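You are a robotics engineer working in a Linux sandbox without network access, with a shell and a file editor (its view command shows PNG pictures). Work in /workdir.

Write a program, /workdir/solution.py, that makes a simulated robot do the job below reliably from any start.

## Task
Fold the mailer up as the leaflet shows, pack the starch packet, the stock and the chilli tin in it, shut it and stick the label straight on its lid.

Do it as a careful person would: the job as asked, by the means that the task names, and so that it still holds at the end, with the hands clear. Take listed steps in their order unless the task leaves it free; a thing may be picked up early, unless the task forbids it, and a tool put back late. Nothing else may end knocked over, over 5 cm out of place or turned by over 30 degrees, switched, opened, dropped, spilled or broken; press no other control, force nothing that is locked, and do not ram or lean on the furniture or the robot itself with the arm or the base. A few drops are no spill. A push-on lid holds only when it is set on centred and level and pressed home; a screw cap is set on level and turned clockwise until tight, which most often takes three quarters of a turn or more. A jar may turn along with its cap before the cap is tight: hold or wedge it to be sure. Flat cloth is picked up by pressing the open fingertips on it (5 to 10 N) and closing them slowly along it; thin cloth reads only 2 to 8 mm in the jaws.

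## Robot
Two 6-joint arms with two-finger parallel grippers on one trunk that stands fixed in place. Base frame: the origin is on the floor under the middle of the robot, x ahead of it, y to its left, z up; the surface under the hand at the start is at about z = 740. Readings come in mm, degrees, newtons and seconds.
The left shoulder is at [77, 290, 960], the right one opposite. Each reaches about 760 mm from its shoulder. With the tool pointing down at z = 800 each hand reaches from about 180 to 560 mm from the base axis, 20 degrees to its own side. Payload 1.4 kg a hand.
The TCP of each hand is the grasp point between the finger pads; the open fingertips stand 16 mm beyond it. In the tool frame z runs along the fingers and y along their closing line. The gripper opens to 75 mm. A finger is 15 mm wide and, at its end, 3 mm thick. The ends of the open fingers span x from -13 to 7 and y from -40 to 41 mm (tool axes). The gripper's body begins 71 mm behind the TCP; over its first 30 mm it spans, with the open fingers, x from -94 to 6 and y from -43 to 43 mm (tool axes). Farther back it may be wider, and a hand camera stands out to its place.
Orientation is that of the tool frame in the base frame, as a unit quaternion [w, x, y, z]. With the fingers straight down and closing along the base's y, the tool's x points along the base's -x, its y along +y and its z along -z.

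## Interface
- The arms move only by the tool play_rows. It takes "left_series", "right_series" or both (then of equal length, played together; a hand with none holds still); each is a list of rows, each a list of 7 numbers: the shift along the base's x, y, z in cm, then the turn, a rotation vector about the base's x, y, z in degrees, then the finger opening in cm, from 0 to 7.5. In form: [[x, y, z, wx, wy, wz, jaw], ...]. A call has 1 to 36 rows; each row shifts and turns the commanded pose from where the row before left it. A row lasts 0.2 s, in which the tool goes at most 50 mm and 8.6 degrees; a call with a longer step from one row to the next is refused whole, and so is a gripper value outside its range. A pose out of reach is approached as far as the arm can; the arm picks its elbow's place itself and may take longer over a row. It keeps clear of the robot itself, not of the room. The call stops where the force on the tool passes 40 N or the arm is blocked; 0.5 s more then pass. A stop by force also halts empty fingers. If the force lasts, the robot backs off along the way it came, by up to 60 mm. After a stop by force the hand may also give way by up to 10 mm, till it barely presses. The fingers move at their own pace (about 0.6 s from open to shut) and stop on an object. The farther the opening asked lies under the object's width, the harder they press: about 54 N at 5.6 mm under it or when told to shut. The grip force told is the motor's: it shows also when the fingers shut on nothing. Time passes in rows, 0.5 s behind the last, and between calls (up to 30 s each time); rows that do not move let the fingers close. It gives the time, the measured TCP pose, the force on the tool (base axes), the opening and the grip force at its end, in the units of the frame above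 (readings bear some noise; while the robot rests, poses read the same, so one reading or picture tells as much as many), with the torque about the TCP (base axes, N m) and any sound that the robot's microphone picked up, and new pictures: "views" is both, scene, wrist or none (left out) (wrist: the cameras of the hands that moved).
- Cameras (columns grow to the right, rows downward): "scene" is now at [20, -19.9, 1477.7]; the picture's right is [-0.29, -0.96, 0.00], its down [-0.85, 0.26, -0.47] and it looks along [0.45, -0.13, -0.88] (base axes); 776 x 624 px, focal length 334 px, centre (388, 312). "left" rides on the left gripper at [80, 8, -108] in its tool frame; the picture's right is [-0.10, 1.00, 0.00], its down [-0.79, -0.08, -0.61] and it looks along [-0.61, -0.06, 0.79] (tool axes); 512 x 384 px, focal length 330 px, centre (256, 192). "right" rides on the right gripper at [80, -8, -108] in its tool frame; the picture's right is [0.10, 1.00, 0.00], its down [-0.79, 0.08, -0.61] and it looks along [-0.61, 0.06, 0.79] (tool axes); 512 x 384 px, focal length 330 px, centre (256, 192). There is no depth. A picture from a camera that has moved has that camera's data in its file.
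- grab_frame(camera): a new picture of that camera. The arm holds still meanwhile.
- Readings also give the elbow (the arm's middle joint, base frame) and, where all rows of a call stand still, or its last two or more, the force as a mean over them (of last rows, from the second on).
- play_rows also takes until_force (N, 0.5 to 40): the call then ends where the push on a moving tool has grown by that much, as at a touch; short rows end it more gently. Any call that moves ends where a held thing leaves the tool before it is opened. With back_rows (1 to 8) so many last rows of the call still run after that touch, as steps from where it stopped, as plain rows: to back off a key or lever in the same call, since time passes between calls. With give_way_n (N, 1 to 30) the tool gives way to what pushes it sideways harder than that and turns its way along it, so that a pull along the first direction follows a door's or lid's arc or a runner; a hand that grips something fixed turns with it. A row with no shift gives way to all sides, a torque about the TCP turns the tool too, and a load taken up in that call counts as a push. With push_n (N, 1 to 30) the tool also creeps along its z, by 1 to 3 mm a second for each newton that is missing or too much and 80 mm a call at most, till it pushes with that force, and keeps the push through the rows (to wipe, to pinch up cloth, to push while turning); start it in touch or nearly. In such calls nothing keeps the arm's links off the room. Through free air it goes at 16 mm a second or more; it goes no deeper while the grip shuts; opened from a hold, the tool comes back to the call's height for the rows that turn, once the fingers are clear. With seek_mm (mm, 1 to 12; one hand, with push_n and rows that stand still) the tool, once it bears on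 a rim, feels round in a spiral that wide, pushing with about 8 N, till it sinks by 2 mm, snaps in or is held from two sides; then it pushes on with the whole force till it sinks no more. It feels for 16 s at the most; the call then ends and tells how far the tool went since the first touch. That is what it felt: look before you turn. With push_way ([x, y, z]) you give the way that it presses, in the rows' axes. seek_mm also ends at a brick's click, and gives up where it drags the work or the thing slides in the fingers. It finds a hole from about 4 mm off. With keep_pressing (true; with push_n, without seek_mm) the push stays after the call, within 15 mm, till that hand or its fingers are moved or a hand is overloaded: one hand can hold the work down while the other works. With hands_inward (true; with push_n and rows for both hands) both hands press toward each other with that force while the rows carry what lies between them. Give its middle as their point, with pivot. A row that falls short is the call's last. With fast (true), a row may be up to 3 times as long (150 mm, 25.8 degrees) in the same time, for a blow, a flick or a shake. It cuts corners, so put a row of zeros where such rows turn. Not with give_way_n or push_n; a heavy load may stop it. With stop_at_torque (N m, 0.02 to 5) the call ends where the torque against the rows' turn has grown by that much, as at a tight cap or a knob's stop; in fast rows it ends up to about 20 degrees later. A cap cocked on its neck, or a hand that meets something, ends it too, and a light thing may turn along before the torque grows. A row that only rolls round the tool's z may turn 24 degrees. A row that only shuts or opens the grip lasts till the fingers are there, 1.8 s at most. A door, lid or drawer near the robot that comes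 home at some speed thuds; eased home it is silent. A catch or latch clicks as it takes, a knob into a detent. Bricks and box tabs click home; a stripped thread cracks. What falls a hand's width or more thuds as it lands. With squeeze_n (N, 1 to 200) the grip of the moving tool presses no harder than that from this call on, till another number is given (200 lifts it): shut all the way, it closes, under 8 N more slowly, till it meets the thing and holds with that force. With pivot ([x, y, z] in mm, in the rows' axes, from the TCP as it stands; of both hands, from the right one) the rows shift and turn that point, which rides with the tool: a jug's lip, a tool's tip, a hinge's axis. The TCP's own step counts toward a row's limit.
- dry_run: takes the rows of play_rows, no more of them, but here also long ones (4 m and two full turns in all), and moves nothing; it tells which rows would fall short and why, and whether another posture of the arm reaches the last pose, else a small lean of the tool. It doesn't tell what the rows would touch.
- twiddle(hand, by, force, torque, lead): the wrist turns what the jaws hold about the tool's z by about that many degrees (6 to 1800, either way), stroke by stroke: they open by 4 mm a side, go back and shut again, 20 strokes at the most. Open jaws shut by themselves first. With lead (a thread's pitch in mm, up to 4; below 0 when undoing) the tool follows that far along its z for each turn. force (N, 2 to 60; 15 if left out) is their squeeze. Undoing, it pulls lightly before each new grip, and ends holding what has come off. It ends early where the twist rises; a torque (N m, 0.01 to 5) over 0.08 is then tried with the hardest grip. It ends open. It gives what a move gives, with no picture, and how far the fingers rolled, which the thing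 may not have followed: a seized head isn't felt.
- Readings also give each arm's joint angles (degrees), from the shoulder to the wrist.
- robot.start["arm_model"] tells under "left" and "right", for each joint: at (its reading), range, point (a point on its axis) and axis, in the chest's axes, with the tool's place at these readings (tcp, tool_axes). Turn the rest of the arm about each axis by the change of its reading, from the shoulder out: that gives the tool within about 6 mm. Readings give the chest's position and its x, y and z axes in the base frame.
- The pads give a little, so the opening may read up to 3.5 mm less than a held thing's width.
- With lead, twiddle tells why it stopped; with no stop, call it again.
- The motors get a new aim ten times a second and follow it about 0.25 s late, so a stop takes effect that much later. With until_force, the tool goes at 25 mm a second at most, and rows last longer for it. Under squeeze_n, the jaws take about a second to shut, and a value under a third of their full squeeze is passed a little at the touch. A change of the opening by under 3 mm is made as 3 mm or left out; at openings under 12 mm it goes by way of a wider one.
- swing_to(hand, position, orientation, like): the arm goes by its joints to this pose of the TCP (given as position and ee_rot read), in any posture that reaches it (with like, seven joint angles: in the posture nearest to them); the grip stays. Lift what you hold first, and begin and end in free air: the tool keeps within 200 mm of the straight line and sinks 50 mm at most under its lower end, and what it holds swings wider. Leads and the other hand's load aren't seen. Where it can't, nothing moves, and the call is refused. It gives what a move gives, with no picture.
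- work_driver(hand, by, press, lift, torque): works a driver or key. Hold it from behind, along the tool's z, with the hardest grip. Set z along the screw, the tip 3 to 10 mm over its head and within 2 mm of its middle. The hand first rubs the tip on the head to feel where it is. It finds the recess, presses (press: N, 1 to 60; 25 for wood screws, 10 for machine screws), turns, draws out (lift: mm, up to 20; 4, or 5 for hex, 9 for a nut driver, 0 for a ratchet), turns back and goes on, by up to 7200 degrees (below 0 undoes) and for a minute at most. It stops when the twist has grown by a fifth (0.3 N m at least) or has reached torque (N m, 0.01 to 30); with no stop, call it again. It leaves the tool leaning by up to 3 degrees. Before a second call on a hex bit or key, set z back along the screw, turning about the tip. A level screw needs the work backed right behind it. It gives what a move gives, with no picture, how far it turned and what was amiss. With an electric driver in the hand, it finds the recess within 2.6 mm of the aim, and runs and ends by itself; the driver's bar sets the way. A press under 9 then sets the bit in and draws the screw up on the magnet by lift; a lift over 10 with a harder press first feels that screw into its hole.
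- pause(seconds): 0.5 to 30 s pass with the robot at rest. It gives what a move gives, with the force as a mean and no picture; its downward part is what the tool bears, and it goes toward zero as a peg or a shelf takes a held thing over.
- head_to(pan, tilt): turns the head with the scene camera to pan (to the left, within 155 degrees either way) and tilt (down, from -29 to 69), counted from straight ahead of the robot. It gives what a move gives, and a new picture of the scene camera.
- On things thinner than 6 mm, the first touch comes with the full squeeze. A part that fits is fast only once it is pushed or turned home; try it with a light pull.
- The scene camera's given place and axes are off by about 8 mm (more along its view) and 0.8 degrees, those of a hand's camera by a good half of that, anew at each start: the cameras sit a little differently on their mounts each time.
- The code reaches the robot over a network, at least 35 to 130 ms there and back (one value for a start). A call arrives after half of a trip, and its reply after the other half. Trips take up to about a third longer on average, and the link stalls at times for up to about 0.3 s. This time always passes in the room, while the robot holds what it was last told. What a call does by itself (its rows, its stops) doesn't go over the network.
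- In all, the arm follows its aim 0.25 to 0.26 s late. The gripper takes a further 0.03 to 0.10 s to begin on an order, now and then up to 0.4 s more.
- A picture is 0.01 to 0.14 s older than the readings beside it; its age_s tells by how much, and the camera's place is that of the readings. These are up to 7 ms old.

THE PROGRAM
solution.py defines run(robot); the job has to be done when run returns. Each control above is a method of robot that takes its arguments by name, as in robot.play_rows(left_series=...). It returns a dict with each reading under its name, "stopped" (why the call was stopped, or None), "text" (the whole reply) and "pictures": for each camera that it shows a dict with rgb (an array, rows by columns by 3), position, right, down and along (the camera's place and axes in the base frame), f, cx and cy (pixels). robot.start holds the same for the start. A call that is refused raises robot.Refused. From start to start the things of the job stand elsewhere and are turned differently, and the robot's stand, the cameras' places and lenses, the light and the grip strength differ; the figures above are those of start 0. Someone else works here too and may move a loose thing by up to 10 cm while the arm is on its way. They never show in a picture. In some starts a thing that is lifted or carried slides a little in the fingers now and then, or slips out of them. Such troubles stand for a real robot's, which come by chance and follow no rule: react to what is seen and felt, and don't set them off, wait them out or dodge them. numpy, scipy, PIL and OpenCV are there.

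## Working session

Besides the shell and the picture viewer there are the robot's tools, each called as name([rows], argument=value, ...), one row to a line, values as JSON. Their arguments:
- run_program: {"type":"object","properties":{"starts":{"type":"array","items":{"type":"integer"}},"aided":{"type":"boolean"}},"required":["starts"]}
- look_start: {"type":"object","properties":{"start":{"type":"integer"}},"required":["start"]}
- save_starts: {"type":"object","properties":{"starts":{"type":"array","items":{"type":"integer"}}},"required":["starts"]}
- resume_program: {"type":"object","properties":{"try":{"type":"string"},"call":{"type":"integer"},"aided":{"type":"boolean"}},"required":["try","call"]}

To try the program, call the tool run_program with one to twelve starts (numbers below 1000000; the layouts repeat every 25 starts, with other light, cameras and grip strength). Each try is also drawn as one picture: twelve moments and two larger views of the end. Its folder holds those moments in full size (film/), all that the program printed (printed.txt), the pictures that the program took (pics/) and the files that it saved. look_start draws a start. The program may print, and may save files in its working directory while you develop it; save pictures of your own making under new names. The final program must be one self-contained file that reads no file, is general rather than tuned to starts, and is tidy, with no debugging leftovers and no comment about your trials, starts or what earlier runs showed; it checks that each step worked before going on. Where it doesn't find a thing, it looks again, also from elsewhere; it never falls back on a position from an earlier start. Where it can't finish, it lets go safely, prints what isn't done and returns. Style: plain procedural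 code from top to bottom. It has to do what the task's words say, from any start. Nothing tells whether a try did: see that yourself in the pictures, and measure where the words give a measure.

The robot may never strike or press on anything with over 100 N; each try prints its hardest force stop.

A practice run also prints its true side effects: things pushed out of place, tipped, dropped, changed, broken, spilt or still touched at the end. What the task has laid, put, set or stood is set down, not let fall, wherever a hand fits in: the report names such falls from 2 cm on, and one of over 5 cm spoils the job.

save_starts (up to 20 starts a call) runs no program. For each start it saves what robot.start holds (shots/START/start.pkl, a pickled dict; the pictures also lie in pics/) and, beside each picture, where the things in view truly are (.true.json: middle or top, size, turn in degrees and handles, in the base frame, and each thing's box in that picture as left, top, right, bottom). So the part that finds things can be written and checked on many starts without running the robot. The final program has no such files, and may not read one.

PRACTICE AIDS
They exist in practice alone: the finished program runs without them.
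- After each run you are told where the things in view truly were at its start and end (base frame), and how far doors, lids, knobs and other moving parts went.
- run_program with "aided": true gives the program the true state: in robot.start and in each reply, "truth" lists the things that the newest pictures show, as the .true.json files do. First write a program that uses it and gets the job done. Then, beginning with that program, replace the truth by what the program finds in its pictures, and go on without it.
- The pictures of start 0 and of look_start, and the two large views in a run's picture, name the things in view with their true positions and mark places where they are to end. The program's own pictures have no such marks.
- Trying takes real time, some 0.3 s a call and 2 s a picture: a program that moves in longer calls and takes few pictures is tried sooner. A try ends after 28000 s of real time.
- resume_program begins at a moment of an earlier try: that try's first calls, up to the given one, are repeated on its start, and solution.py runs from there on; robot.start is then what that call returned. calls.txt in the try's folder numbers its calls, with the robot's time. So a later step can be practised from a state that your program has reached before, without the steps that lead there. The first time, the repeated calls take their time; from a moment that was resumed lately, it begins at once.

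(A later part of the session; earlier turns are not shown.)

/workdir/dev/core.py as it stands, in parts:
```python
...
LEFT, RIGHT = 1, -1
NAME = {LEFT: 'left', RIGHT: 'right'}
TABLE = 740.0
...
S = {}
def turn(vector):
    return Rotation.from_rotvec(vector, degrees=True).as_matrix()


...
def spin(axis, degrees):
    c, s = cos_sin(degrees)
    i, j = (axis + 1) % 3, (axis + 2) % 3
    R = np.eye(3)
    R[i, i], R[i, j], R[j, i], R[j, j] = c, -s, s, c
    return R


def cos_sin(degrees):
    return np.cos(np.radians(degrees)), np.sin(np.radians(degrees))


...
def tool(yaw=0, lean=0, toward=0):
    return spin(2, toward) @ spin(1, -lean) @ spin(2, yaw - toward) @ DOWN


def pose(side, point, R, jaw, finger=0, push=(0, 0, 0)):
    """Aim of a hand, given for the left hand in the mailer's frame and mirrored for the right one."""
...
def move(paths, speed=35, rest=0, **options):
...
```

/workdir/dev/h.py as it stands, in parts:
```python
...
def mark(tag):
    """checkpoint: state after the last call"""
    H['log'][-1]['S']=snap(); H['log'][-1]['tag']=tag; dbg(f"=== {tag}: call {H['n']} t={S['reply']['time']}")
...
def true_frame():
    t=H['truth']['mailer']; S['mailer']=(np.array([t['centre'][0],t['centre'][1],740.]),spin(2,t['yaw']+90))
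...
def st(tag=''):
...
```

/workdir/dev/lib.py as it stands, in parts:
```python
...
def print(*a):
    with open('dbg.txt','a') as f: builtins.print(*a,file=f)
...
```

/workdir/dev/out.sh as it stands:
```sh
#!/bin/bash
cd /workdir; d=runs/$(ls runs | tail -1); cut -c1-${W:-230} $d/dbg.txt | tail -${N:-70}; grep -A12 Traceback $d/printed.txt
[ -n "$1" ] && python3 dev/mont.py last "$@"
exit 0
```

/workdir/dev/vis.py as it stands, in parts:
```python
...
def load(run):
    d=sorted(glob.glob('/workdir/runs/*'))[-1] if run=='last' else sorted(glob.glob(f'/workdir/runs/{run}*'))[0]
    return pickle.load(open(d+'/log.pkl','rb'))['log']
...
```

```bash
cd /workdir; cat > dev/steps.py <<'E'
from h import *
def park(side): return pose(side,[-40,210,190],tool(0,10,-90),50)
def rise(side,height=130):
    p,R,jaw,_=S['aim'][side]
    return [(p,R,jaw,np.zeros(3)),(np.array([p[0],p[1],max(p[2],TABLE+height)]),R,jaw,np.zeros(3))]
def look(tag):
    move({s:rise(s)+[park(s)] for s in NAME},views='both'); st(); true_frame(); mark(tag)
def hold(side,u,v,R=tool(0,15),force=20,jaw=75):
    move({side:[pose(side,[u,v,110],R,jaw),pose(side,[u,v,14],R,jaw)]})
    move({side:[pose(side,[u,v,3],R,jaw),pose(side,[u,v,3],R,jaw,0,[0,0,-force])]},4)
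def flap(side,hinge,out,yaw,finger,a,r,lean,N=0,T=0,J=50):
    c,s=cos_sin(a); out=np.array([*out,0.]); up=np.array([0,0,1.])
    radial,along=c*out+s*up,c*up-s*out
    return pose(side,np.array([*hinge,1.5])+r*radial,tool(yaw,lean,np.degrees(np.arctan2(-out[1],-out[0]))),J,finger,T*along-N*radial)
def lift(side,hinge,out,yaw,finger,L,top,N=7,T=2,views='wrist'):
    A=lambda *a: flap(side,hinge,out,yaw,finger,*a)
    land=A(0,L+12,15)
    move({side:[(land[0]+[0,0,100],*land[1:]),(land[0]+[0,0,12],*land[1:])]})
    move({side:[A(0,L+12,15,0,-3),A(0,L,15,0,-3),A(0,L,15,N,-2),A(0,L,15,N,1)]+[A(a,L+d,l,N*k,T) for a,d,l,k in ((10,0,15,1),(20,0,15,1),(30,0,20,.85),(40,0,30,.7),(50,-2,45,.4),(55,-12,50,.15))]},4,views=views); st('lifted')
    move({side:[A(a,L-15,50,0,T) for a in [*range(70,top,15),top]]},7,views=views); st('over')
    move({side:[A(a,L-15,50) for a in range(top,59,-15)]+[A(45,L+30,40)]},14,views=views); st('back')
def back_ear(side):
    hold(-side,70,70); st('hold')
    lift(side,(92,110),(0,1),0,1,54,170)
    move({side:rise(side),-side:rise(-side)})
def drag(x,y,yaw=0):
    o,A=S['mailer']; a0=np.degrees(np.arctan2(A[1,0],A[0,0])); d=yaw-a0
    n=int(np.ceil(abs(d)/30+1e-6)); goal=np.array([x,y,TABLE])
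    for i in range(n):
        frames=[(o+(goal-o)*t/n,spin(2,d/n*(t-i-.5))) for t in np.linspace(i,i+1,5)]
        def P(side,f,z,F=0):
            S['mailer']=f; return pose(side,[0,105,z],tool(0,15,-60),50,0,[0,0,-F])
        move({s:[P(s,frames[0],70),P(s,frames[0],14)] for s in NAME})
        move({s:[P(s,frames[0],3),P(s,frames[0],3,7)]+[P(s,f,3,7) for f in frames[1:]] for s in NAME},5,rest=2); st('dragged')
        move({s:[P(s,frames[-1],3),P(s,frames[-1],70)] for s in NAME},20,views='wrist'); true_frame(); st()
def ear_point(side,a,lean,jaw,r=40,d=25):
    c,s=cos_sin(a)
    return pose(side,np.array([61.5+r*c-d*s,110,1.5+r*s+d*c]),tool(0,lean),jaw)
def swung(aim,point,vector,jaw=None,push=(0,0,0)):
    o,A=S['mailer']; c=o+A@point; R=turn(A@vector)
    return c+R@(aim[0]-c),R@aim[1],aim[2] if jaw is None else jaw,A@push
def backed(aim,d,jaw=None): return aim[0]-d*aim[1][:,2],aim[1],aim[2] if jaw is None else jaw,np.zeros(3)
def pinch(side,aim,jaw=36,far=80):
    move({side:[backed(aim,far,jaw),backed(aim,35,jaw)]})
    move({side:[backed(aim,0,jaw)]+[backed(aim,0,0)]*4},12,squeeze_n=200); st('pinched')
def let_go(side,jaw=36,far=80):
    aim=S['aim'][side]; move({side:[backed(aim,0,jaw)]*3+[backed(aim,far,jaw)]},20)
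def tilt_back_wall(side,by,press=2):
    aim=S['aim'][side]
    move({side:[swung(aim,[61.5,0,1.5],[0,-a,0],None,[0,0,-press]) for a in np.linspace(0,by,7)]},8,views='wrist'); st('tilted')
def carry(x,y,yaw=0):
    o,A=S['mailer']; a0=np.degrees(np.arctan2(A[1,0],A[0,0])); goal=np.array([x,y,TABLE])
    def moved(aim,t,up):
        R=spin(2,t*(yaw-a0)); return o+t*(goal-o)+R@(aim[0]-o)+[0,0,up],R@aim[1],0,np.zeros(3)
    move({s:[moved(S['aim'][s],t,up) for t,up in ((0,3),(.33,3),(.67,3),(1,3),(1,0))] for s in NAME},10,views='wrist')
    S['mailer']=goal,spin(2,yaw); st('carried')
def back_wall(x,y):
    pinch(LEFT,ear_point(LEFT,0,0,0)); tilt_back_wall(LEFT,48)
    pinch(RIGHT,ear_point(RIGHT,48,0,0)); carry(x,y)
    let_go(LEFT); tilt_back_wall(RIGHT,47); tilt_back_wall(RIGHT,-47); let_go(RIGHT)
def front_wall():
    pinch(LEFT,ear_point(LEFT,38,35,0)); tilt_back_wall(LEFT,-22)
    P=lambda u,z,lean=30: pose(RIGHT,[u,80,z],tool(-90,lean,0),60,-1)
    move({RIGHT:[P(-135,130,15),P(-140,30,15)]}); move({RIGHT:[P(-105,25)]},10,views='both'); st('under')
    tilt_back_wall(LEFT,8); let_go(LEFT); move({LEFT:rise(LEFT)},views='both'); st('let go')
    hold(LEFT,48,52,tool(0,5),jaw=60); st('hold')
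    A=lambda *a: flap(RIGHT,(-61.5,80),(-1,0),-90,-1,*a,J=60)
    move({RIGHT:[A(50,52,35,0,2),A(70,55,42,0,3)]+[A(a,56,50,0,3) for a in (90,110,130,150,165)]+[A(173,56,50,0,6)]},7,views='both'); st('over')
    move({RIGHT:[A(a,56,50) for a in (150,130,110,90)]+[A(70,60,45),A(60,110,30)]},14,views='wrist'); st('back')
def front_ear(side):
    hold(-side,0,60); st('hold')
    def A(a,r=36,J=46,z=38):
        c,s=cos_sin(a); return pose(side,[-61.5+r*s-4*c,110+r*c+4*s,z],tool(-90,25,-90),J,1)
    move({side:[A(-25,z=130),A(-25)]})
    move({side:[A(a) for a in (0,30,60,90,110,130)]},7,views='both'); st('swept')
    C=lambda u,J,z=38: pose(side,[u,84,z],tool(-90,25,-90),J)
    move({side:[C(-55,36),C(-56,24),C(-59,12),C(-60,0),C(-60,0)]},7,rest=3,views='wrist'); st('pinched')
    move({side:[C(-52,36)]*2+[C(-52,36,110)]},14,views='wrist'); st('left')
E
```

```text
(no output)
```

resume_program(try="022_start2", call=31, aided=true)

```text
start 2: the program ran to its end; ended at 125 s after 13 calls; force stops 1, the hardest at 40 N; side effects: none; picture: runs/025_start2/film.png
truly, at the start (base frame, mm): mailer middle [405.0, -50.0, 741.0], turned -97.0 degrees; starch packet middle [488.0, 336.0, 754.0], turned -97.0 degrees; mailer inside top [409.0, -51.0, 743.0], turned -97.0 degrees; stock middle [575.0, 320.0, 754.0], turned -97.0 degrees; chilli tin middle [398.0, 352.0, 754.0], turned -100.0 degrees; label middle [483.0, -454.0, 815.0], turned -75.0 degrees; mailer front wall middle [308.0, -38.0, 741.0], turned to 0.0 degrees (shut 90.0, open 0.0); mailer right front ear middle [292.0, -174.0, 741.0], turned to -0.0 degrees (shut 90.0, open 0.0); mailer left inner wall middle [434.0, 177.0, 741.0], turned to 0.0 degrees (shut 90.0, open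 0.0); mailer left front ear middle [327.0, 99.0, 741.0], turned to -0.0 degrees (shut 90.0, open 0.0); mailer left wall top middle [429.0, 138.0, 741.0], turned to 0.0 degrees (shut 90.0, open 0.0); mailer left outer wall middle [424.0, 99.0, 741.0], turned to 0.0 degrees (shut 90.0, open 0.0); mailer right outer wall middle [386.0, -199.0, 741.0], turned to 0.0 degrees (shut 90.0, open 0.0); white goods tray middle [485.0, 337.0, 747.0], turned -100.0 degrees; mailer right wall top middle [381.0, -239.0, 741.0], turned to 0.0 degrees (shut 90.0, open 0.0); mailer back wall middle [502.0, -63.0, 741.0], turned to -0.0 degrees (shut 90.0, open 0.0)
truly, at the end (base frame, mm): mailer middle [435.0, -26.0, 773.0], turned -89.0 degrees; starch packet middle [488.0, 336.0, 754.0], turned -97.0 degrees; mailer inside top [439.0, -26.0, 772.0], turned -89.0 degrees; stock middle [575.0, 320.0, 754.0], turned -97.0 degrees; chilli tin middle [398.0, 352.0, 754.0], turned -100.0 degrees; label middle [483.0, -454.0, 815.0], turned -75.0 degrees; mailer left front ear middle [348.0, 110.0, 822.0], turned to 0.4 degrees (shut 90.0, open 0.0); mailer right front ear middle [355.0, -166.0, 822.0], turned to 0.0 degrees (shut 90.0, open 0.0); mailer left inner wall middle [430.0, 203.0, 774.0], turned to -0.0 degrees (shut 90.0, open 0.0); mailer left wall top middle [430.0, 164.0, 774.0], turned to 0.0 degrees (shut 90.0, open 0.0); mailer right inner wall middle [441.0, -255.0, 773.0], turned to -0.0 degrees (shut 90.0, open 0.0); mailer left outer wall middle [431.0, 124.0, 773.0], turned to 0.8 degrees (shut 90.0, open 0.0); mailer right wall top middle [440.0, -216.0, 773.0], turned to 0.0 degrees (shut 90.0, open 0.0); mailer right outer wall middle [439.0, -176.0, 773.0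], turned to 0.4 degrees (shut 90.0, open 0.0); mailer front wall middle [351.0, -28.0, 822.0], turned to 1.3 degrees (shut 90.0, open 0.0); mailer left back ear middle [520.0, 86.0, 770.0], turned to 90.6 degrees (shut 90.0, open 0.0)
truly, parts that move: mailer front wall turns from 90 (shut) to 0 (open) degrees: 0 at the start, -0.3 to 7.1 on the way, 1.3 at the end; mailer right front ear turns from 90 (shut) to 0 (open) degrees: -0 at the start, -0 to -0 on the way, 0 at the end; mailer left inner wall turns from 90 (shut) to 0 (open) degrees: 0 at the start, 0 to 0 on the way, -0 at the end; mailer left front ear turns from 90 (shut) to 0 (open) degrees: -0 at the start, -0 to 0.4 on the way, 0.4 at the end; mailer left wall top turns from 90 (shut) to 0 (open) degrees: 0 at the start, 0 to 0 on the way, 0 at the end; mailer left outer wall turns from 90 (shut) to 0 (open) degrees: 0 at the start, 0 to 3.2 on the way, 0.8 at the end; mailer right outer wall turns from 90 (shut) to 0 (open) degrees: 0 at the start, 0 to 2.4 on the way, 0.4 at the end; mailer right wall top turns from 90 (shut) to 0 (open) degrees: 0 at the start, 0 to 0 on the way, 0 at the end
```

```bash
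cd /workdir; dev/out.sh _ -c 5 -s 0.55
```

```text
#33 pinched L[ 79 110 46]e[1 0 0]F[-2 2 1]w2 R[ -33 -214 191]e[ 2 -3 1]F[2 0 0]w50 M[407 -23 742]-91,0 BW=36 LBE=92 L=-1 RBE=89? RLW=-1?
#34 tilted L[ 93 110 35]e[ 0 0 -2]F[-5 2 2]w2 R[ -34 -214 191]e[ 1 -3 1]F[3 0 0]w50 M[412 -23 764]-91,21 BW=36 LBE=92 L=-1 RBE=89? RLW=-1?
#36 under L[ 93 110 35]e[ 0 0 -2]F[-3 2 1]w2 R[-83 -80 37]e[-4 0 -3]F[-1 -1 0]w59 M[410 -23 760]-91,17 BW=32 LBE=92 L=-1 RBE=89 RLW=-1
#37 tilted L[ 88 109 40]e[ 0 -1 -1]F[ 3 -1 2]w2 R[-83 -81 37]e[-4 -1 -3]F[-1 0 2]w59 M[411 -24 759]-91,17 BW=38 LBE=91 L=-1 RBE=89 RLW=-1
#39 let go L[ 59 111 114]e[ 0 1 -1]F[ 1 -1 -1]w36 R[-83 -81 37]e[-4 -1 -3]F[-1 0 1]w59 M[414 -24 766]-91,23 BW=35 LBE=91 L=-1? RBE=89 RLW=-1?
#41 hold L[44 50 4]e[-4 -2 1]F[ 1 0 23]w60 R[-84 -81 37]e[-5 -1 -3]F[0 0 0]w59 M[410 -24 756]-91,14 BW=34 FW=7 LBE=91 LOW=3 L=-1 RBE=89 RLW=-1? ROW=2
#42 STOPPED stopped in row 19 (right hand): the force on the tool passed its limit at 40 N (the readings are from after the stop); the commanded pose is now the measured one
#42 over L[54 48 11]e[0 0 0]F[0 0 1]w60 R[-39 -88 20]e[0 0 0]F[0 0 0]w59 M[420 -27 760]-87,17 BW=30 LBE=91 L=-1 RBE=89 RLW=-1?
#43 back L[63 47 14]e[ 9 -1 3]F[ 1 -1 2]w60 R[-88 -81 111]e[ 3 -1 -1]F[ 0 0 -2]w59 M[433 -26 767]-89,24 BW=30 FW=1 LBE=91 LOW=1 L=-1 RBE=89 RLW=-1?
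#44  L[-42 211 181]e[-2 1 -9]F[ 4 -1 0]w50 R[ -37 -212 189]e[ 3 -2 -1]F[-4 1 -1]w50 M[435 -26 773]-89,30 BW=30? FW=1 LBE=91 L=-1? RBE=89? RLW=-1?
=== front wall: call 44 t=125.0
/workdir/runs/025_start2 15
```

```bash
cd /workdir; ls; cat dev/core.py
```

```text
dev
pics
runs
shots
solution.py
start0
import numpy as np
from scipy.spatial.transform import Rotation

LEFT, RIGHT = 1, -1
NAME = {LEFT: 'left', RIGHT: 'right'}
TABLE = 740.0
DOWN = np.diag([-1.0, 1.0, -1.0])
MIRROR = np.diag([1.0, -1.0, 1.0])
LINKS = np.array([[20.1, 0, 0], [0, 0, 263.8], [-60.1, 0, 244.9], [0, 0, 73.8], [0, 0, 0], [43.9, 0, 166.3]])
STIFFNESS = np.array([80.0, 72, 65, 13, 13, 10])
FRICTION = np.array([0.18, 0.62, 0.4, 0.25, 0.3, 0.3])
S = {}


def turn(vector):
    return Rotation.from_rotvec(vector, degrees=True).as_matrix()


def turn_of(R):
    return Rotation.from_matrix(R).as_rotvec(degrees=True)


def spin(axis, degrees):
    c, s = cos_sin(degrees)
    i, j = (axis + 1) % 3, (axis + 2) % 3
    R = np.eye(3)
    R[i, i], R[i, j], R[j, i], R[j, j] = c, -s, s, c
    return R


def cos_sin(degrees):
    return np.cos(np.radians(degrees)), np.sin(np.radians(degrees))


def forward(side, q):
    p, R, points, axes = np.array([60.0, side * 300, 959.8]), np.eye(3), [], []
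    for angle, axis, sign, link in zip(q - [0, 0, 0, 0, 90, 0], (2, 1, 1, 1, 0, 2), (-side, 1, 1, 1, -side, -side), LINKS):
        points.append(p)
        axes.append(sign * R[:, axis])
        R = R @ spin(axis, sign * angle)
        p = p + R @ link
    return p, R, np.array(points), np.array(axes)


def inverse(side, p, R):
    wrist = p - R @ LINKS[5] - [60, side * 300, 959.8]
    heading = np.degrees(np.arctan2(wrist[1], wrist[0]))
    local = spin(2, -heading) @ R
    pitch = np.degrees(np.arctan2(local[0, 2], local[2, 2])) % 360
    swing = np.degrees(np.arcsin(np.clip(local[1, 2], -1, 1)))
    rest = spin(0, swing) @ spin(1, -pitch) @ local
    roll = np.degrees(np.arctan2(rest[1, 0], rest[0, 0]))
    c, s = cos_sin(pitch)
    out, up = np.hypot(wrist[0], wrist[1]) - 20.1 - 73.8 * s, wrist[2] - 73.8 * c
    upper, lower = 263.8, np.hypot(60.1, 244.9)
    bend = np.arccos(np.clip((out ** 2 + up ** 2 - upper ** 2 - lower ** 2) / (2 * upper * lower), -1, 1))
    shoulder = np.degrees(np.arctan2(out, up) - np.arctan2(lower * np.sin(bend), upper + lower * np.cos(bend)))
    elbow = np.degrees(bend + np.arctan2(60.1, 244.9))
    return np.array([-side * heading, shoulder, elbow, pitch - shoulder - elbow, 90 + side * swing, -side * roll])


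def measured(side):
    w, x, y, z = S['reply'][NAME[side] + '_ee_rot']
    return np.array(S['reply'][NAME[side] + '_position'], float), Rotation.from_quat([x, y, z, w]).as_matrix()


def rebase(side):
    p, R = measured(side)
    S['command'][side] = p, R
    S['aim'][side] = p, R, S['aim'][side][2], np.zeros(3)
    S['lead'][side] = np.zeros(6)


def begin(robot):
    S.update(robot=robot, reply=robot.start, command={}, aim={}, lead={})
    for side in NAME:
        S['aim'][side] = None, None, robot.start[NAME[side] + '_width'], None
        rebase(side)


def tool(yaw=0, lean=0, toward=0):
    return spin(2, toward) @ spin(1, -lean) @ spin(2, yaw - toward) @ DOWN


def pose(side, point, R, jaw, finger=0, push=(0, 0, 0)):
    """Aim of a hand, given for the left hand in the mailer's frame and mirrored for the right one."""
    origin, axes = S['mailer']
    flip = MIRROR if side == RIGHT else np.eye(3)
    R, tip, offset = axes @ flip @ R @ flip, origin + axes @ flip @ point, flip @ [2, finger * jaw / 2, 16]
    for _ in range(20):
        q = inverse(side, tip - R @ offset, R)
        if q[2] > 30 and q[3] < 82:
            break
        R = turn(-2 * axes[:, 1]) @ R
    return tip - R @ offset, R, jaw, axes @ flip @ push


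def between(start, aims, speed):
    dense = []
    for aim in aims:
        (p, R, jaw, push), rotation = start, turn_of(aim[1] @ start[1].T)
        count = np.ceil(max(np.linalg.norm(aim[0] - p) / speed, np.linalg.norm(rotation) / min(6.0, 1 + speed / 2),
                            np.linalg.norm(aim[3] - push) / max(2.0, speed / 5), 1e-3))
        for share in np.arange(1, count + 1) / count:
            dense.append((p + share * (aim[0] - p), turn(share * rotation) @ R, jaw + share * (aim[2] - jaw), push + share * (aim[3] - push)))
        start = aim
    return dense


def row_to(side, aim):
    before = inverse(side, *S['aim'][side][:2])
    q = inverse(side, *aim[:2])
    S['lead'][side] = np.clip(S['lead'][side] + 2 * (q - before), -FRICTION, FRICTION)
    p0, R0, points, axes = forward(side, q)
    torque = np.cross(axes, (p0 + R0 @ [2, 0, 16] - points) / 1000) @ aim[3]
    p1, R1 = forward(side, q + S['lead'][side] + np.degrees(torque / STIFFNESS))[:2]
    p, R = aim[0] + p1 - p0, R1 @ R0.T @ aim[1]
    shift, rotation = p - S['command'][side][0], turn_of(R @ S['command'][side][1].T)
    shift, rotation = shift * min(1, 49 / (np.linalg.norm(shift) + 1e-9)), rotation * min(1, 8.5 / (np.linalg.norm(rotation) + 1e-9))
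    S['command'][side] = S['command'][side][0] + shift, turn(rotation) @ S['command'][side][1]
    S['aim'][side] = aim
    return [*map(float, shift / 10), *map(float, rotation), float(np.clip(aim[2] / 10, 0, 7.5))]


def move(paths, speed=35, rest=0, **options):
    dense = {side: between(S['aim'][side], aims, speed) for side, aims in paths.items()}
    count = max(map(len, dense.values())) + rest
    views = options.pop('views', 'none')
    for first in range(0, count, 36):
        rows = {NAME[side] + '_series': [row_to(side, aims[min(i, len(aims) - 1)]) for i in range(first, min(count, first + 36))]
                for side, aims in dense.items()}
        reply = S['reply'] = S['robot'].play_rows(**rows, **options, views=views if first + 36 >= count else 'none')
        short = any('out of reach' in key for key in reply)
        if reply['stopped'] or short:
            for side in NAME if reply['stopped'] else paths:
                rebase(side)
            return False
    return True
```

```bash
cd /workdir; cat dev/h.py; cat dev/steps.py; cat solution.py; cat dev/out.sh; cat dev/vis.py
```

```text
"""dev harness: logging, resume, truth"""
import sys, pickle, builtins, copy, os, glob
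sys.path.insert(0,'/workdir/dev')
import numpy as np
import core
from core import *
np.set_printoptions(precision=1, suppress=True, linewidth=200)
H={'n':0,'log':[],'truth':{},'seen':[]}
def dbg(*a):
    with open('dbg.txt','a') as f: builtins.print(*a,file=f)
def snap(): return copy.deepcopy({k:v for k,v in S.items() if k not in('robot','reply')})
class Wrap:
    def __init__(s,r): s.r=r; s.start=r.start; s.Refused=r.Refused
    def __getattr__(s,n):
        f=getattr(s.r,n)
        def g(**k):
            if H['log']: H['log'][-1].setdefault('after',H.pop('mark',None))
            r=f(**k); H['n']+=1
            for t in r.get('truth',[]): H['truth'][t['name']]=t
            H['seen']=[t['name'] for t in r.get('truth',[])]
            H['log'].append({'n':H['n'],'S':snap(),'r':dict(r),'call':n})
            if r.get('stopped'): dbg(f"#{H['n']} STOPPED",r['stopped'])
            for key in r:
                if key not in('stopped','text','time','truth','pictures') and not key.startswith(('left_','right_','chest','head','stop')) and 'joints allow' not in key: dbg(f"   #{H['n']} >>",key,r[key])
            return r
        return g
def mark(tag):
    """checkpoint: state after the last call"""
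    H['log'][-1]['S']=snap(); H['log'][-1]['tag']=tag; dbg(f"=== {tag}: call {H['n']} t={S['reply']['time']}")
def harness(robot,main,prev=None,call=None):
    w=Wrap(robot); begin(w)
    for t in robot.start.get('truth',[]): H['truth'][t['name']]=t
    if prev:
        for e in pickle.load(open(glob.glob(f'/workdir/runs/{prev}*')[0]+'/log.pkl','rb'))['log']:
            if e['n']<=call:
                H['n']=e['n']; S.update(e['S'])
                for t in e['r'].get('truth',[]): H['truth'][t['name']]=t
                H['log'].append({**e,'r':{k:v for k,v in e['r'].items() if k!='pictures'}})
    try: main()
    finally: pickle.dump({'log':H['log']},open('log.pkl','wb'))
def true_frame():
    t=H['truth']['mailer']; S['mailer']=(np.array([t['centre'][0],t['centre'][1],740.]),spin(2,t['yaw']+90))
def ang(n): return H['truth']['mailer '+n]['now']
def angles():
    return ' '.join(f"{''.join(w[0] for w in n.split()[1:]).upper()}={t['now']:.0f}{'' if n in H['seen'] else '?'}" for n,t in sorted(H['truth'].items()) if 'now' in t and abs(t['now'])>0.9)
def st(tag=''):
    o,A=S['mailer']; s=''
    for side in NAME:
        p,R=measured(side); n=NAME[side]
        e=A.T@(p+R@[2,0,16]-S['aim'][side][0]-S['aim'][side][1]@[2,0,16])
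        s+=f"{n[0].upper()}{(A.T@(p+R@[2,0,16]-o)).round().astype(int)}e{e.round().astype(int)}F{np.round(S['reply'][n+'_wrist_force']).astype(int)}w{S['reply'][n+'_width']:.0f} "
    m=H['truth'].get('mailer')
    if m: s+=f"M{np.array(m['centre'],int)}{m['yaw']:.0f},{m['tilt']} "
    dbg(f"#{H['n']} {tag} "+' '.join(s.split())+' '+angles())
QMIN=np.array([-148.,-88,2,-88,2,-118]); QMAX=np.array([173.,118,175,88,178,118])
def margin(side,aim):
    q=inverse(side,*aim[:2]); m=np.minimum(q-QMIN,QMAX-q); m[2]=min(m[2],q[2]-13.8)
    return m.min(),int(m.argmin())
from h import *
def park(side): return pose(side,[-40,210,190],tool(0,10,-90),50)
def rise(side,height=130):
    p,R,jaw,_=S['aim'][side]
    return [(p,R,jaw,np.zeros(3)),(np.array([p[0],p[1],max(p[2],TABLE+height)]),R,jaw,np.zeros(3))]
def look(tag):
    move({s:rise(s)+[park(s)] for s in NAME},views='both'); st(); true_frame(); mark(tag)
def hold(side,u,v,R=tool(0,15),force=20,jaw=75):
    move({side:[pose(side,[u,v,110],R,jaw),pose(side,[u,v,14],R,jaw)]})
    move({side:[pose(side,[u,v,3],R,jaw),pose(side,[u,v,3],R,jaw,0,[0,0,-force])]},4)
def flap(side,hinge,out,yaw,finger,a,r,lean,N=0,T=0,J=50):
    c,s=cos_sin(a); out=np.array([*out,0.]); up=np.array([0,0,1.])
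    radial,along=c*out+s*up,c*up-s*out
    return pose(side,np.array([*hinge,1.5])+r*radial,tool(yaw,lean,np.degrees(np.arctan2(-out[1],-out[0]))),J,finger,T*along-N*radial)
def lift(side,hinge,out,yaw,finger,L,top,N=7,T=2,views='wrist'):
    A=lambda *a: flap(side,hinge,out,yaw,finger,*a)
    land=A(0,L+12,15)
    move({side:[(land[0]+[0,0,100],*land[1:]),(land[0]+[0,0,12],*land[1:])]})
    move({side:[A(0,L+12,15,0,-3),A(0,L,15,0,-3),A(0,L,15,N,-2),A(0,L,15,N,1)]+[A(a,L+d,l,N*k,T) for a,d,l,k in ((10,0,15,1),(20,0,15,1),(30,0,20,.85),(40,0,30,.7),(50,-2,45,.4),(55,-12,50,.15))]},4,views=views); st('lifted')
    move({side:[A(a,L-15,50,0,T) for a in [*range(70,top,15),top]]},7,views=views); st('over')
    move({side:[A(a,L-15,50) for a in range(top,59,-15)]+[A(45,L+30,40)]},14,views=views); st('back')
def back_ear(side):
    hold(-side,70,70); st('hold')
    lift(side,(92,110),(0,1),0,1,54,170)
    move({side:rise(side),-side:rise(-side)})
def drag(x,y,yaw=0):
    o,A=S['mailer']; a0=np.degrees(np.arctan2(A[1,0],A[0,0])); d=yaw-a0
    n=int(np.ceil(abs(d)/30+1e-6)); goal=np.array([x,y,TABLE])
    for i in range(n):
        frames=[(o+(goal-o)*t/n,spin(2,d/n*(t-i-.5))) for t in np.linspace(i,i+1,5)]
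        def P(side,f,z,F=0):
            S['mailer']=f; return pose(side,[0,105,z],tool(0,15,-60),50,0,[0,0,-F])
        move({s:[P(s,frames[0],70),P(s,frames[0],14)] for s in NAME})
        move({s:[P(s,frames[0],3),P(s,frames[0],3,7)]+[P(s,f,3,7) for f in frames[1:]] for s in NAME},5,rest=2); st('dragged')
        move({s:[P(s,frames[-1],3),P(s,frames[-1],70)] for s in NAME},20,views='wrist'); true_frame(); st()
def ear_point(side,a,lean,jaw,r=40,d=25):
    c,s=cos_sin(a)
    return pose(side,np.array([61.5+r*c-d*s,110,1.5+r*s+d*c]),tool(0,lean),jaw)
def swung(aim,point,vector,jaw=None,push=(0,0,0)):
    o,A=S['mailer']; c=o+A@point; R=turn(A@vector)
    return c+R@(aim[0]-c),R@aim[1],aim[2] if jaw is None else jaw,A@push
def backed(aim,d,jaw=None): return aim[0]-d*aim[1][:,2],aim[1],aim[2] if jaw is None else jaw,np.zeros(3)
def pinch(side,aim,jaw=36,far=80):
    move({side:[backed(aim,far,jaw),backed(aim,35,jaw)]})
    move({side:[backed(aim,0,jaw)]+[backed(aim,0,0)]*4},12,squeeze_n=200); st('pinched')
def let_go(side,jaw=36,far=80):
    aim=S['aim'][side]; move({side:[backed(aim,0,jaw)]*3+[backed(aim,far,jaw)]},20)
def tilt_back_wall(side,by,press=2):
    aim=S['aim'][side]
    move({side:[swung(aim,[61.5,0,1.5],[0,-a,0],None,[0,0,-press]) for a in np.linspace(0,by,7)]},8,views='wrist'); st('tilted')
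def carry(x,y,yaw=0):
    o,A=S['mailer']; a0=np.degrees(np.arctan2(A[1,0],A[0,0])); goal=np.array([x,y,TABLE])
    def moved(aim,t,up):
        R=spin(2,t*(yaw-a0)); return o+t*(goal-o)+R@(aim[0]-o)+[0,0,up],R@aim[1],0,np.zeros(3)
    move({s:[moved(S['aim'][s],t,up) for t,up in ((0,3),(.33,3),(.67,3),(1,3),(1,0))] for s in NAME},10,views='wrist')
    S['mailer']=goal,spin(2,yaw); st('carried')
def back_wall(x,y):
    pinch(LEFT,ear_point(LEFT,0,0,0)); tilt_back_wall(LEFT,48)
    pinch(RIGHT,ear_point(RIGHT,48,0,0)); carry(x,y)
    let_go(LEFT); tilt_back_wall(RIGHT,47); tilt_back_wall(RIGHT,-47); let_go(RIGHT)
def front_wall():
    pinch(LEFT,ear_point(LEFT,38,35,0)); tilt_back_wall(LEFT,-22)
    P=lambda u,z,lean=30: pose(RIGHT,[u,80,z],tool(-90,lean,0),60,-1)
    move({RIGHT:[P(-135,130,15),P(-140,30,15)]}); move({RIGHT:[P(-105,25)]},10,views='both'); st('under')
    tilt_back_wall(LEFT,8); let_go(LEFT); move({LEFT:rise(LEFT)},views='both'); st('let go')
    hold(LEFT,48,52,tool(0,5),jaw=60); st('hold')
    A=lambda *a: flap(RIGHT,(-61.5,80),(-1,0),-90,-1,*a,J=60)
    move({RIGHT:[A(50,52,35,0,2),A(70,55,42,0,3)]+[A(a,56,50,0,3) for a in (90,110,130,150,165)]+[A(173,56,50,0,6)]},7,views='both'); st('over')
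    move({RIGHT:[A(a,56,50) for a in (150,130,110,90)]+[A(70,60,45),A(60,110,30)]},14,views='wrist'); st('back')
def front_ear(side):
    hold(-side,0,60); st('hold')
    def A(a,r=36,J=46,z=38):
        c,s=cos_sin(a); return pose(side,[-61.5+r*s-4*c,110+r*c+4*s,z],tool(-90,25,-90),J,1)
    move({side:[A(-25,z=130),A(-25)]})
    move({side:[A(a) for a in (0,30,60,90,110,130)]},7,views='both'); st('swept')
    C=lambda u,J,z=38: pose(side,[u,84,z],tool(-90,25,-90),J)
    move({side:[C(-55,36),C(-56,24),C(-59,12),C(-60,0),C(-60,0)]},7,rest=3,views='wrist'); st('pinched')
    move({side:[C(-52,36)]*2+[C(-52,36,110)]},14,views='wrist'); st('left')
import sys; sys.path.insert(0,'/workdir/dev')
from steps import *
def run(robot): harness(robot,main,'022',31)
def main():
    front_wall(); look('front wall')
    if ang('front wall')<70: return
    front_ear(LEFT); look('left front ear')
    front_ear(RIGHT); look('right front ear')
#!/bin/bash
cd /workdir; d=runs/$(ls runs | tail -1); cut -c1-${W:-230} $d/dbg.txt | tail -${N:-70}; grep -A12 Traceback $d/printed.txt
[ -n "$1" ] && python3 dev/mont.py last "$@"
exit 0
import numpy as np, cv2, pickle, glob, sys
sys.path.insert(0,'/workdir/dev')
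from lib import *
from builtins import print
def load(run):
    d=sorted(glob.glob('/workdir/runs/*'))[-1] if run=='last' else sorted(glob.glob(f'/workdir/runs/{run}*'))[0]
    return pickle.load(open(d+'/log.pkl','rb'))['log']
def proj(pic,P):
    d=np.asarray(P,float)-pic['position']
    z=d@pic['along']
    return np.stack([pic['cx']+pic['f']*(d@pic['right'])/z, pic['cy']+pic['f']*(d@pic['down'])/z],-1)
def ortho(pic,o,a,b,ra,rb,s,grid=10,gamma=1):
    A,B=np.meshgrid(np.arange(ra[0],ra[1],1/s),np.arange(rb[0],rb[1],1/s))
    uv=proj(pic,np.asarray(o)+A[...,None]*np.asarray(a)+B[...,None]*np.asarray(b)).astype(np.float32)
    im=cv2.remap(np.ascontiguousarray(pic['rgb']),uv[...,0]-.5,uv[...,1]-.5,cv2.INTER_CUBIC)
    im=(255*(im/255.)**gamma).astype(np.uint8)
    if grid:
        for x in range(int(np.ceil(ra[0]/grid))*grid,int(ra[1]),grid):
            X=int((x-ra[0])*s); im[:,X]=im[:,X]*0.7+np.array([0,70,70]); cv2.putText(im,str(x),(X,10),0,0.35,(255,255,0))
        for y in range(int(np.ceil(rb[0]/grid))*grid,int(rb[1]),grid):
            Y=int((y-rb[0])*s); im[Y]=im[Y]*0.7+np.array([0,70,70]); cv2.putText(im,str(y),(0,Y),0,0.35,(255,255,0))
    return im
def write(im,f='/workdir/pics/m.png'): cv2.imwrite(f,im[...,::-1])
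```

View /workdir/start0/pics/000_scene.png

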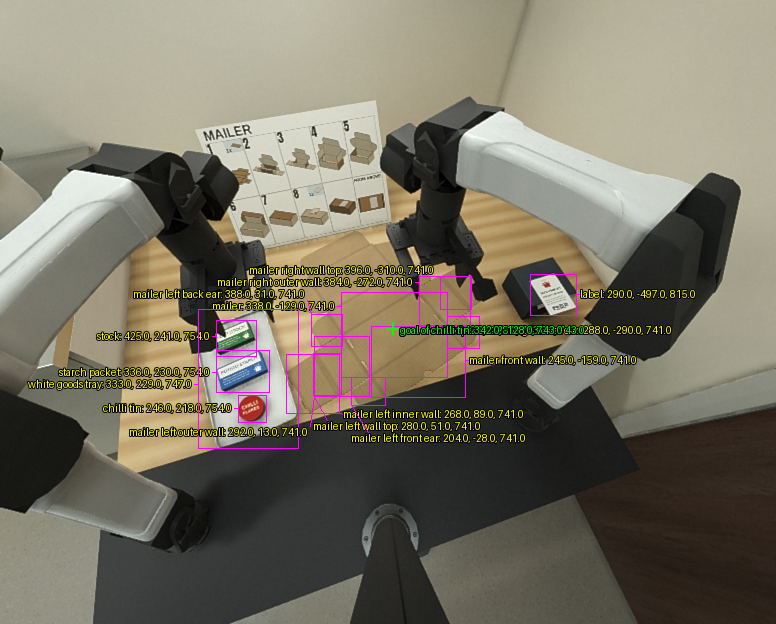

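```bash
cd /workdir; ls runs; ls runs/025_start2 runs/025_start2/film; cat runs/025_start2/dbg.txt | cut -c1-220; python3 - <<'E'
import json
t=json.load(open('/workdir/shots/2/pics/000_scene.true.json'))
for x in (t if isinstance(t,list) else t.get('things',t)):
    print(x)
E
```

```text
003_start1
004_start1
005_start1
006_start1
007_start2
008_start2
009_start2
010_start2
011_start2
012_start2
013_start2
014_start2
015_start2
016_start2
017_start2
018_start2
018_start7
018_start9
019_start2
020_start2
021_start2
022_start2
023_start2
024_start2
025_start2
runs/025_start2:
calls.txt
dbg.txt
film
film.png
log.pkl
pics
printed.txt
solution.py

runs/025_start2/film:
00_86s.png
01_90s.png
02_90s.png
03_95s.png
04_101s.png
05_103s.png
06_103s.png
07_108s.png
08_117s.png
09_125s.png
10_125s.png
11_125s.png
#33 pinched L[ 79 110 46]e[1 0 0]F[-2 2 1]w2 R[ -33 -214 191]e[ 2 -3 1]F[2 0 0]w50 M[407 -23 742]-91,0 BW=36 LBE=92 L=-1 RBE=89? RLW=-1?
#34 tilted L[ 93 110 35]e[ 0 0 -2]F[-5 2 2]w2 R[ -34 -214 191]e[ 1 -3 1]F[3 0 0]w50 M[412 -23 764]-91,21 BW=36 LBE=92 L=-1 RBE=89? RLW=-1?
#36 under L[ 93 110 35]e[ 0 0 -2]F[-3 2 1]w2 R[-83 -80 37]e[-4 0 -3]F[-1 -1 0]w59 M[410 -23 760]-91,17 BW=32 LBE=92 L=-1 RBE=89 RLW=-1
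#37 tilted L[ 88 109 40]e[ 0 -1 -1]F[ 3 -1 2]w2 R[-83 -81 37]e[-4 -1 -3]F[-1 0 2]w59 M[411 -24 759]-91,17 BW=38 LBE=91 L=-1 RBE=89 RLW=-1
#39 let go L[ 59 111 114]e[ 0 1 -1]F[ 1 -1 -1]w36 R[-83 -81 37]e[-4 -1 -3]F[-1 0 1]w59 M[414 -24 766]-91,23 BW=35 LBE=91 L=-1? RBE=89 RLW=-1?
#41 hold L[44 50 4]e[-4 -2 1]F[ 1 0 23]w60 R[-84 -81 37]e[-5 -1 -3]F[0 0 0]w59 M[410 -24 756]-91,14 BW=34 FW=7 LBE=91 LOW=3 L=-1 RBE=89 RLW=-1? ROW=2
#42 STOPPED stopped in row 19 (right hand): the force on the tool passed its limit at 40 N (the readings are from after the stop); the commanded pose is now the measured one
#42 over L[54 48 11]e[0 0 0]F[0 0 1]w60 R[-39 -88 20]e[0 0 0]F[0 0 0]w59 M[420 -27 760]-87,17 BW=30 LBE=91 L=-1 RBE=89 RLW=-1?
#43 back L[63 47 14]e[ 9 -1 3]F[ 1 -1 2]w60 R[-88 -81 111]e[ 3 -1 -1]F[ 0 0 -2]w59 M[433 -26 767]-89,24 BW=30 FW=1 LBE=91 LOW=1 L=-1 RBE=89 RLW=-1?
#44  L[-42 211 181]e[-2 1 -9]F[ 4 -1 0]w50 R[ -37 -212 189]e[ 3 -2 -1]F[-4 1 -1]w50 M[435 -26 773]-89,30 BW=30? FW=1 LBE=91 L=-1? RBE=89? RLW=-1?
=== front wall: call 44 t=125.0
{'name': 'mailer', 'centre': [405.0, -50.0, 741.0], 'size': [226.0, 123.0, 3.0], 'yaw': -97.0, 'tilt': 0, 'foot_top_z': [740.0, 743.0], 'box': [346, 303, 435, 350]}
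{'name': 'starch packet', 'centre': [488.0, 336.0, 754.0], 'size': [100.0, 52.0, 20.0], 'yaw': -97.0, 'tilt': 0, 'foot_top_z': [744.0, 764.0], 'box': [216, 295, 263, 318]}
{'name': 'mailer inside', 'top': [409.0, -51.0, 743.0], 'size': [182.0, 96.0], 'yaw': -97.0}
{'name': 'stock', 'centre': [575.0, 320.0, 754.0], 'size': [85.0, 50.0, 20.0], 'yaw': -97.0, 'tilt': 0, 'foot_top_z': [744.0, 764.0], 'box': [231, 268, 269, 288]}
{'name': 'chilli tin', 'centre': [398.0, 352.0, 754.0], 'size': [54.0, 54.0, 20.0], 'yaw': -100.0, 'tilt': 0, 'foot_top_z': [744.0, 764.0], 'box': [214, 327, 240, 350]}
{'name': 'label', 'centre': [483.0, -454.0, 815.0], 'size': [66.0, 95.0, 0.0], 'yaw': -75.0, 'tilt': 0, 'foot_top_z': [814.0, 816.0], 'box': [542, 273, 566, 290]}
{'name': 'mailer front wall', 'centre': [308.0, -38.0, 741.0], 'moves': 'turns', 'axis': [0.13, 0.99, 0.0], 'pivot': [344.0, -42.0, 741.0], 'now': 0.0, 'shut_open': [90.0, 0.0], 'box': [344, 346, 441, 380]}
{'name': 'mailer right front ear', 'centre': [292.0, -174.0, 741.0], 'handles': [[293.0, -197.0, 741.0]], 'moves': 'turns', 'axis': [-0.99, 0.13, 0.0], 'pivot': [293.0, -147.0, 741.0], 'now': -0.0, 'shut_open': [90.0, 0.0], 'box': [440, 351, 465, 379]}
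{'name': 'mailer left inner wall', 'centre': [434.0, 177.0, 741.0], 'handles': [[438.0, 205.0, 741.0]], 'moves': 'turns', 'axis': [0.99, -0.13, 0.0], 'pivot': [430.0, 141.0, 741.0], 'now': 0.0, 'shut_open': [90.0, 0.0], 'box': [284, 303, 320, 344]}
{'name': 'mailer left front ear', 'centre': [327.0, 99.0, 741.0], 'handles': [[333.0, 120.0, 741.0]], 'moves': 'turns', 'axis': [0.99, -0.13, 0.0], 'pivot': [321.0, 71.0, 741.0], 'now': -0.0, 'shut_open': [90.0, 0.0], 'box': [320, 347, 347, 375]}
{'name': 'mailer left wall top', 'centre': [429.0, 138.0, 741.0], 'moves': 'turns', 'axis': [0.99, -0.13, 0.0], 'pivot': [429.0, 135.0, 741.0], 'now': 0.0, 'shut_open': [90.0, 0.0], 'box': [313, 303, 323, 344]}
{'name': 'mailer left outer wall', 'centre': [424.0, 99.0, 741.0], 'moves': 'turns', 'axis': [0.99, -0.13, 0.0], 'pivot': [419.0, 62.0, 741.0], 'now': 0.0, 'shut_open': [90.0, 0.0], 'box': [315, 301, 351, 347]}
{'name': 'mailer right outer wall', 'centre': [386.0, -199.0, 741.0], 'moves': 'turns', 'axis': [-0.99, 0.13, 0.0], 'pivot': [391.0, -163.0, 741.0], 'now': 0.0, 'shut_open': [90.0, 0.0], 'box': [440, 306, 472, 352]}
{'name': 'white goods tray', 'centre': [485.0, 337.0, 747.0], 'size': [170.0, 290.0, 14.0], 'yaw': -100.0, 'tilt': 0, 'foot_top_z': [740.0, 754.0], 'box': [186, 262, 286, 365]}
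{'name': 'mailer right wall top', 'centre': [381.0, -239.0, 741.0], 'moves': 'turns', 'axis': [-0.99, 0.13, 0.0], 'pivot': [381.0, -235.0, 741.0], 'now': 0.0, 'shut_open': [90.0, 0.0], 'box': [468, 308, 474, 351]}
{'name': 'mailer back wall', 'centre': [502.0, -63.0, 741.0], 'moves': 'turns', 'axis': [-0.13, -0.99, 0.0], 'pivot': [466.0, -58.0, 741.0], 'now': -0.0, 'shut_open': [90.0, 0.0], 'box': [352, 280, 418, 305]}
```

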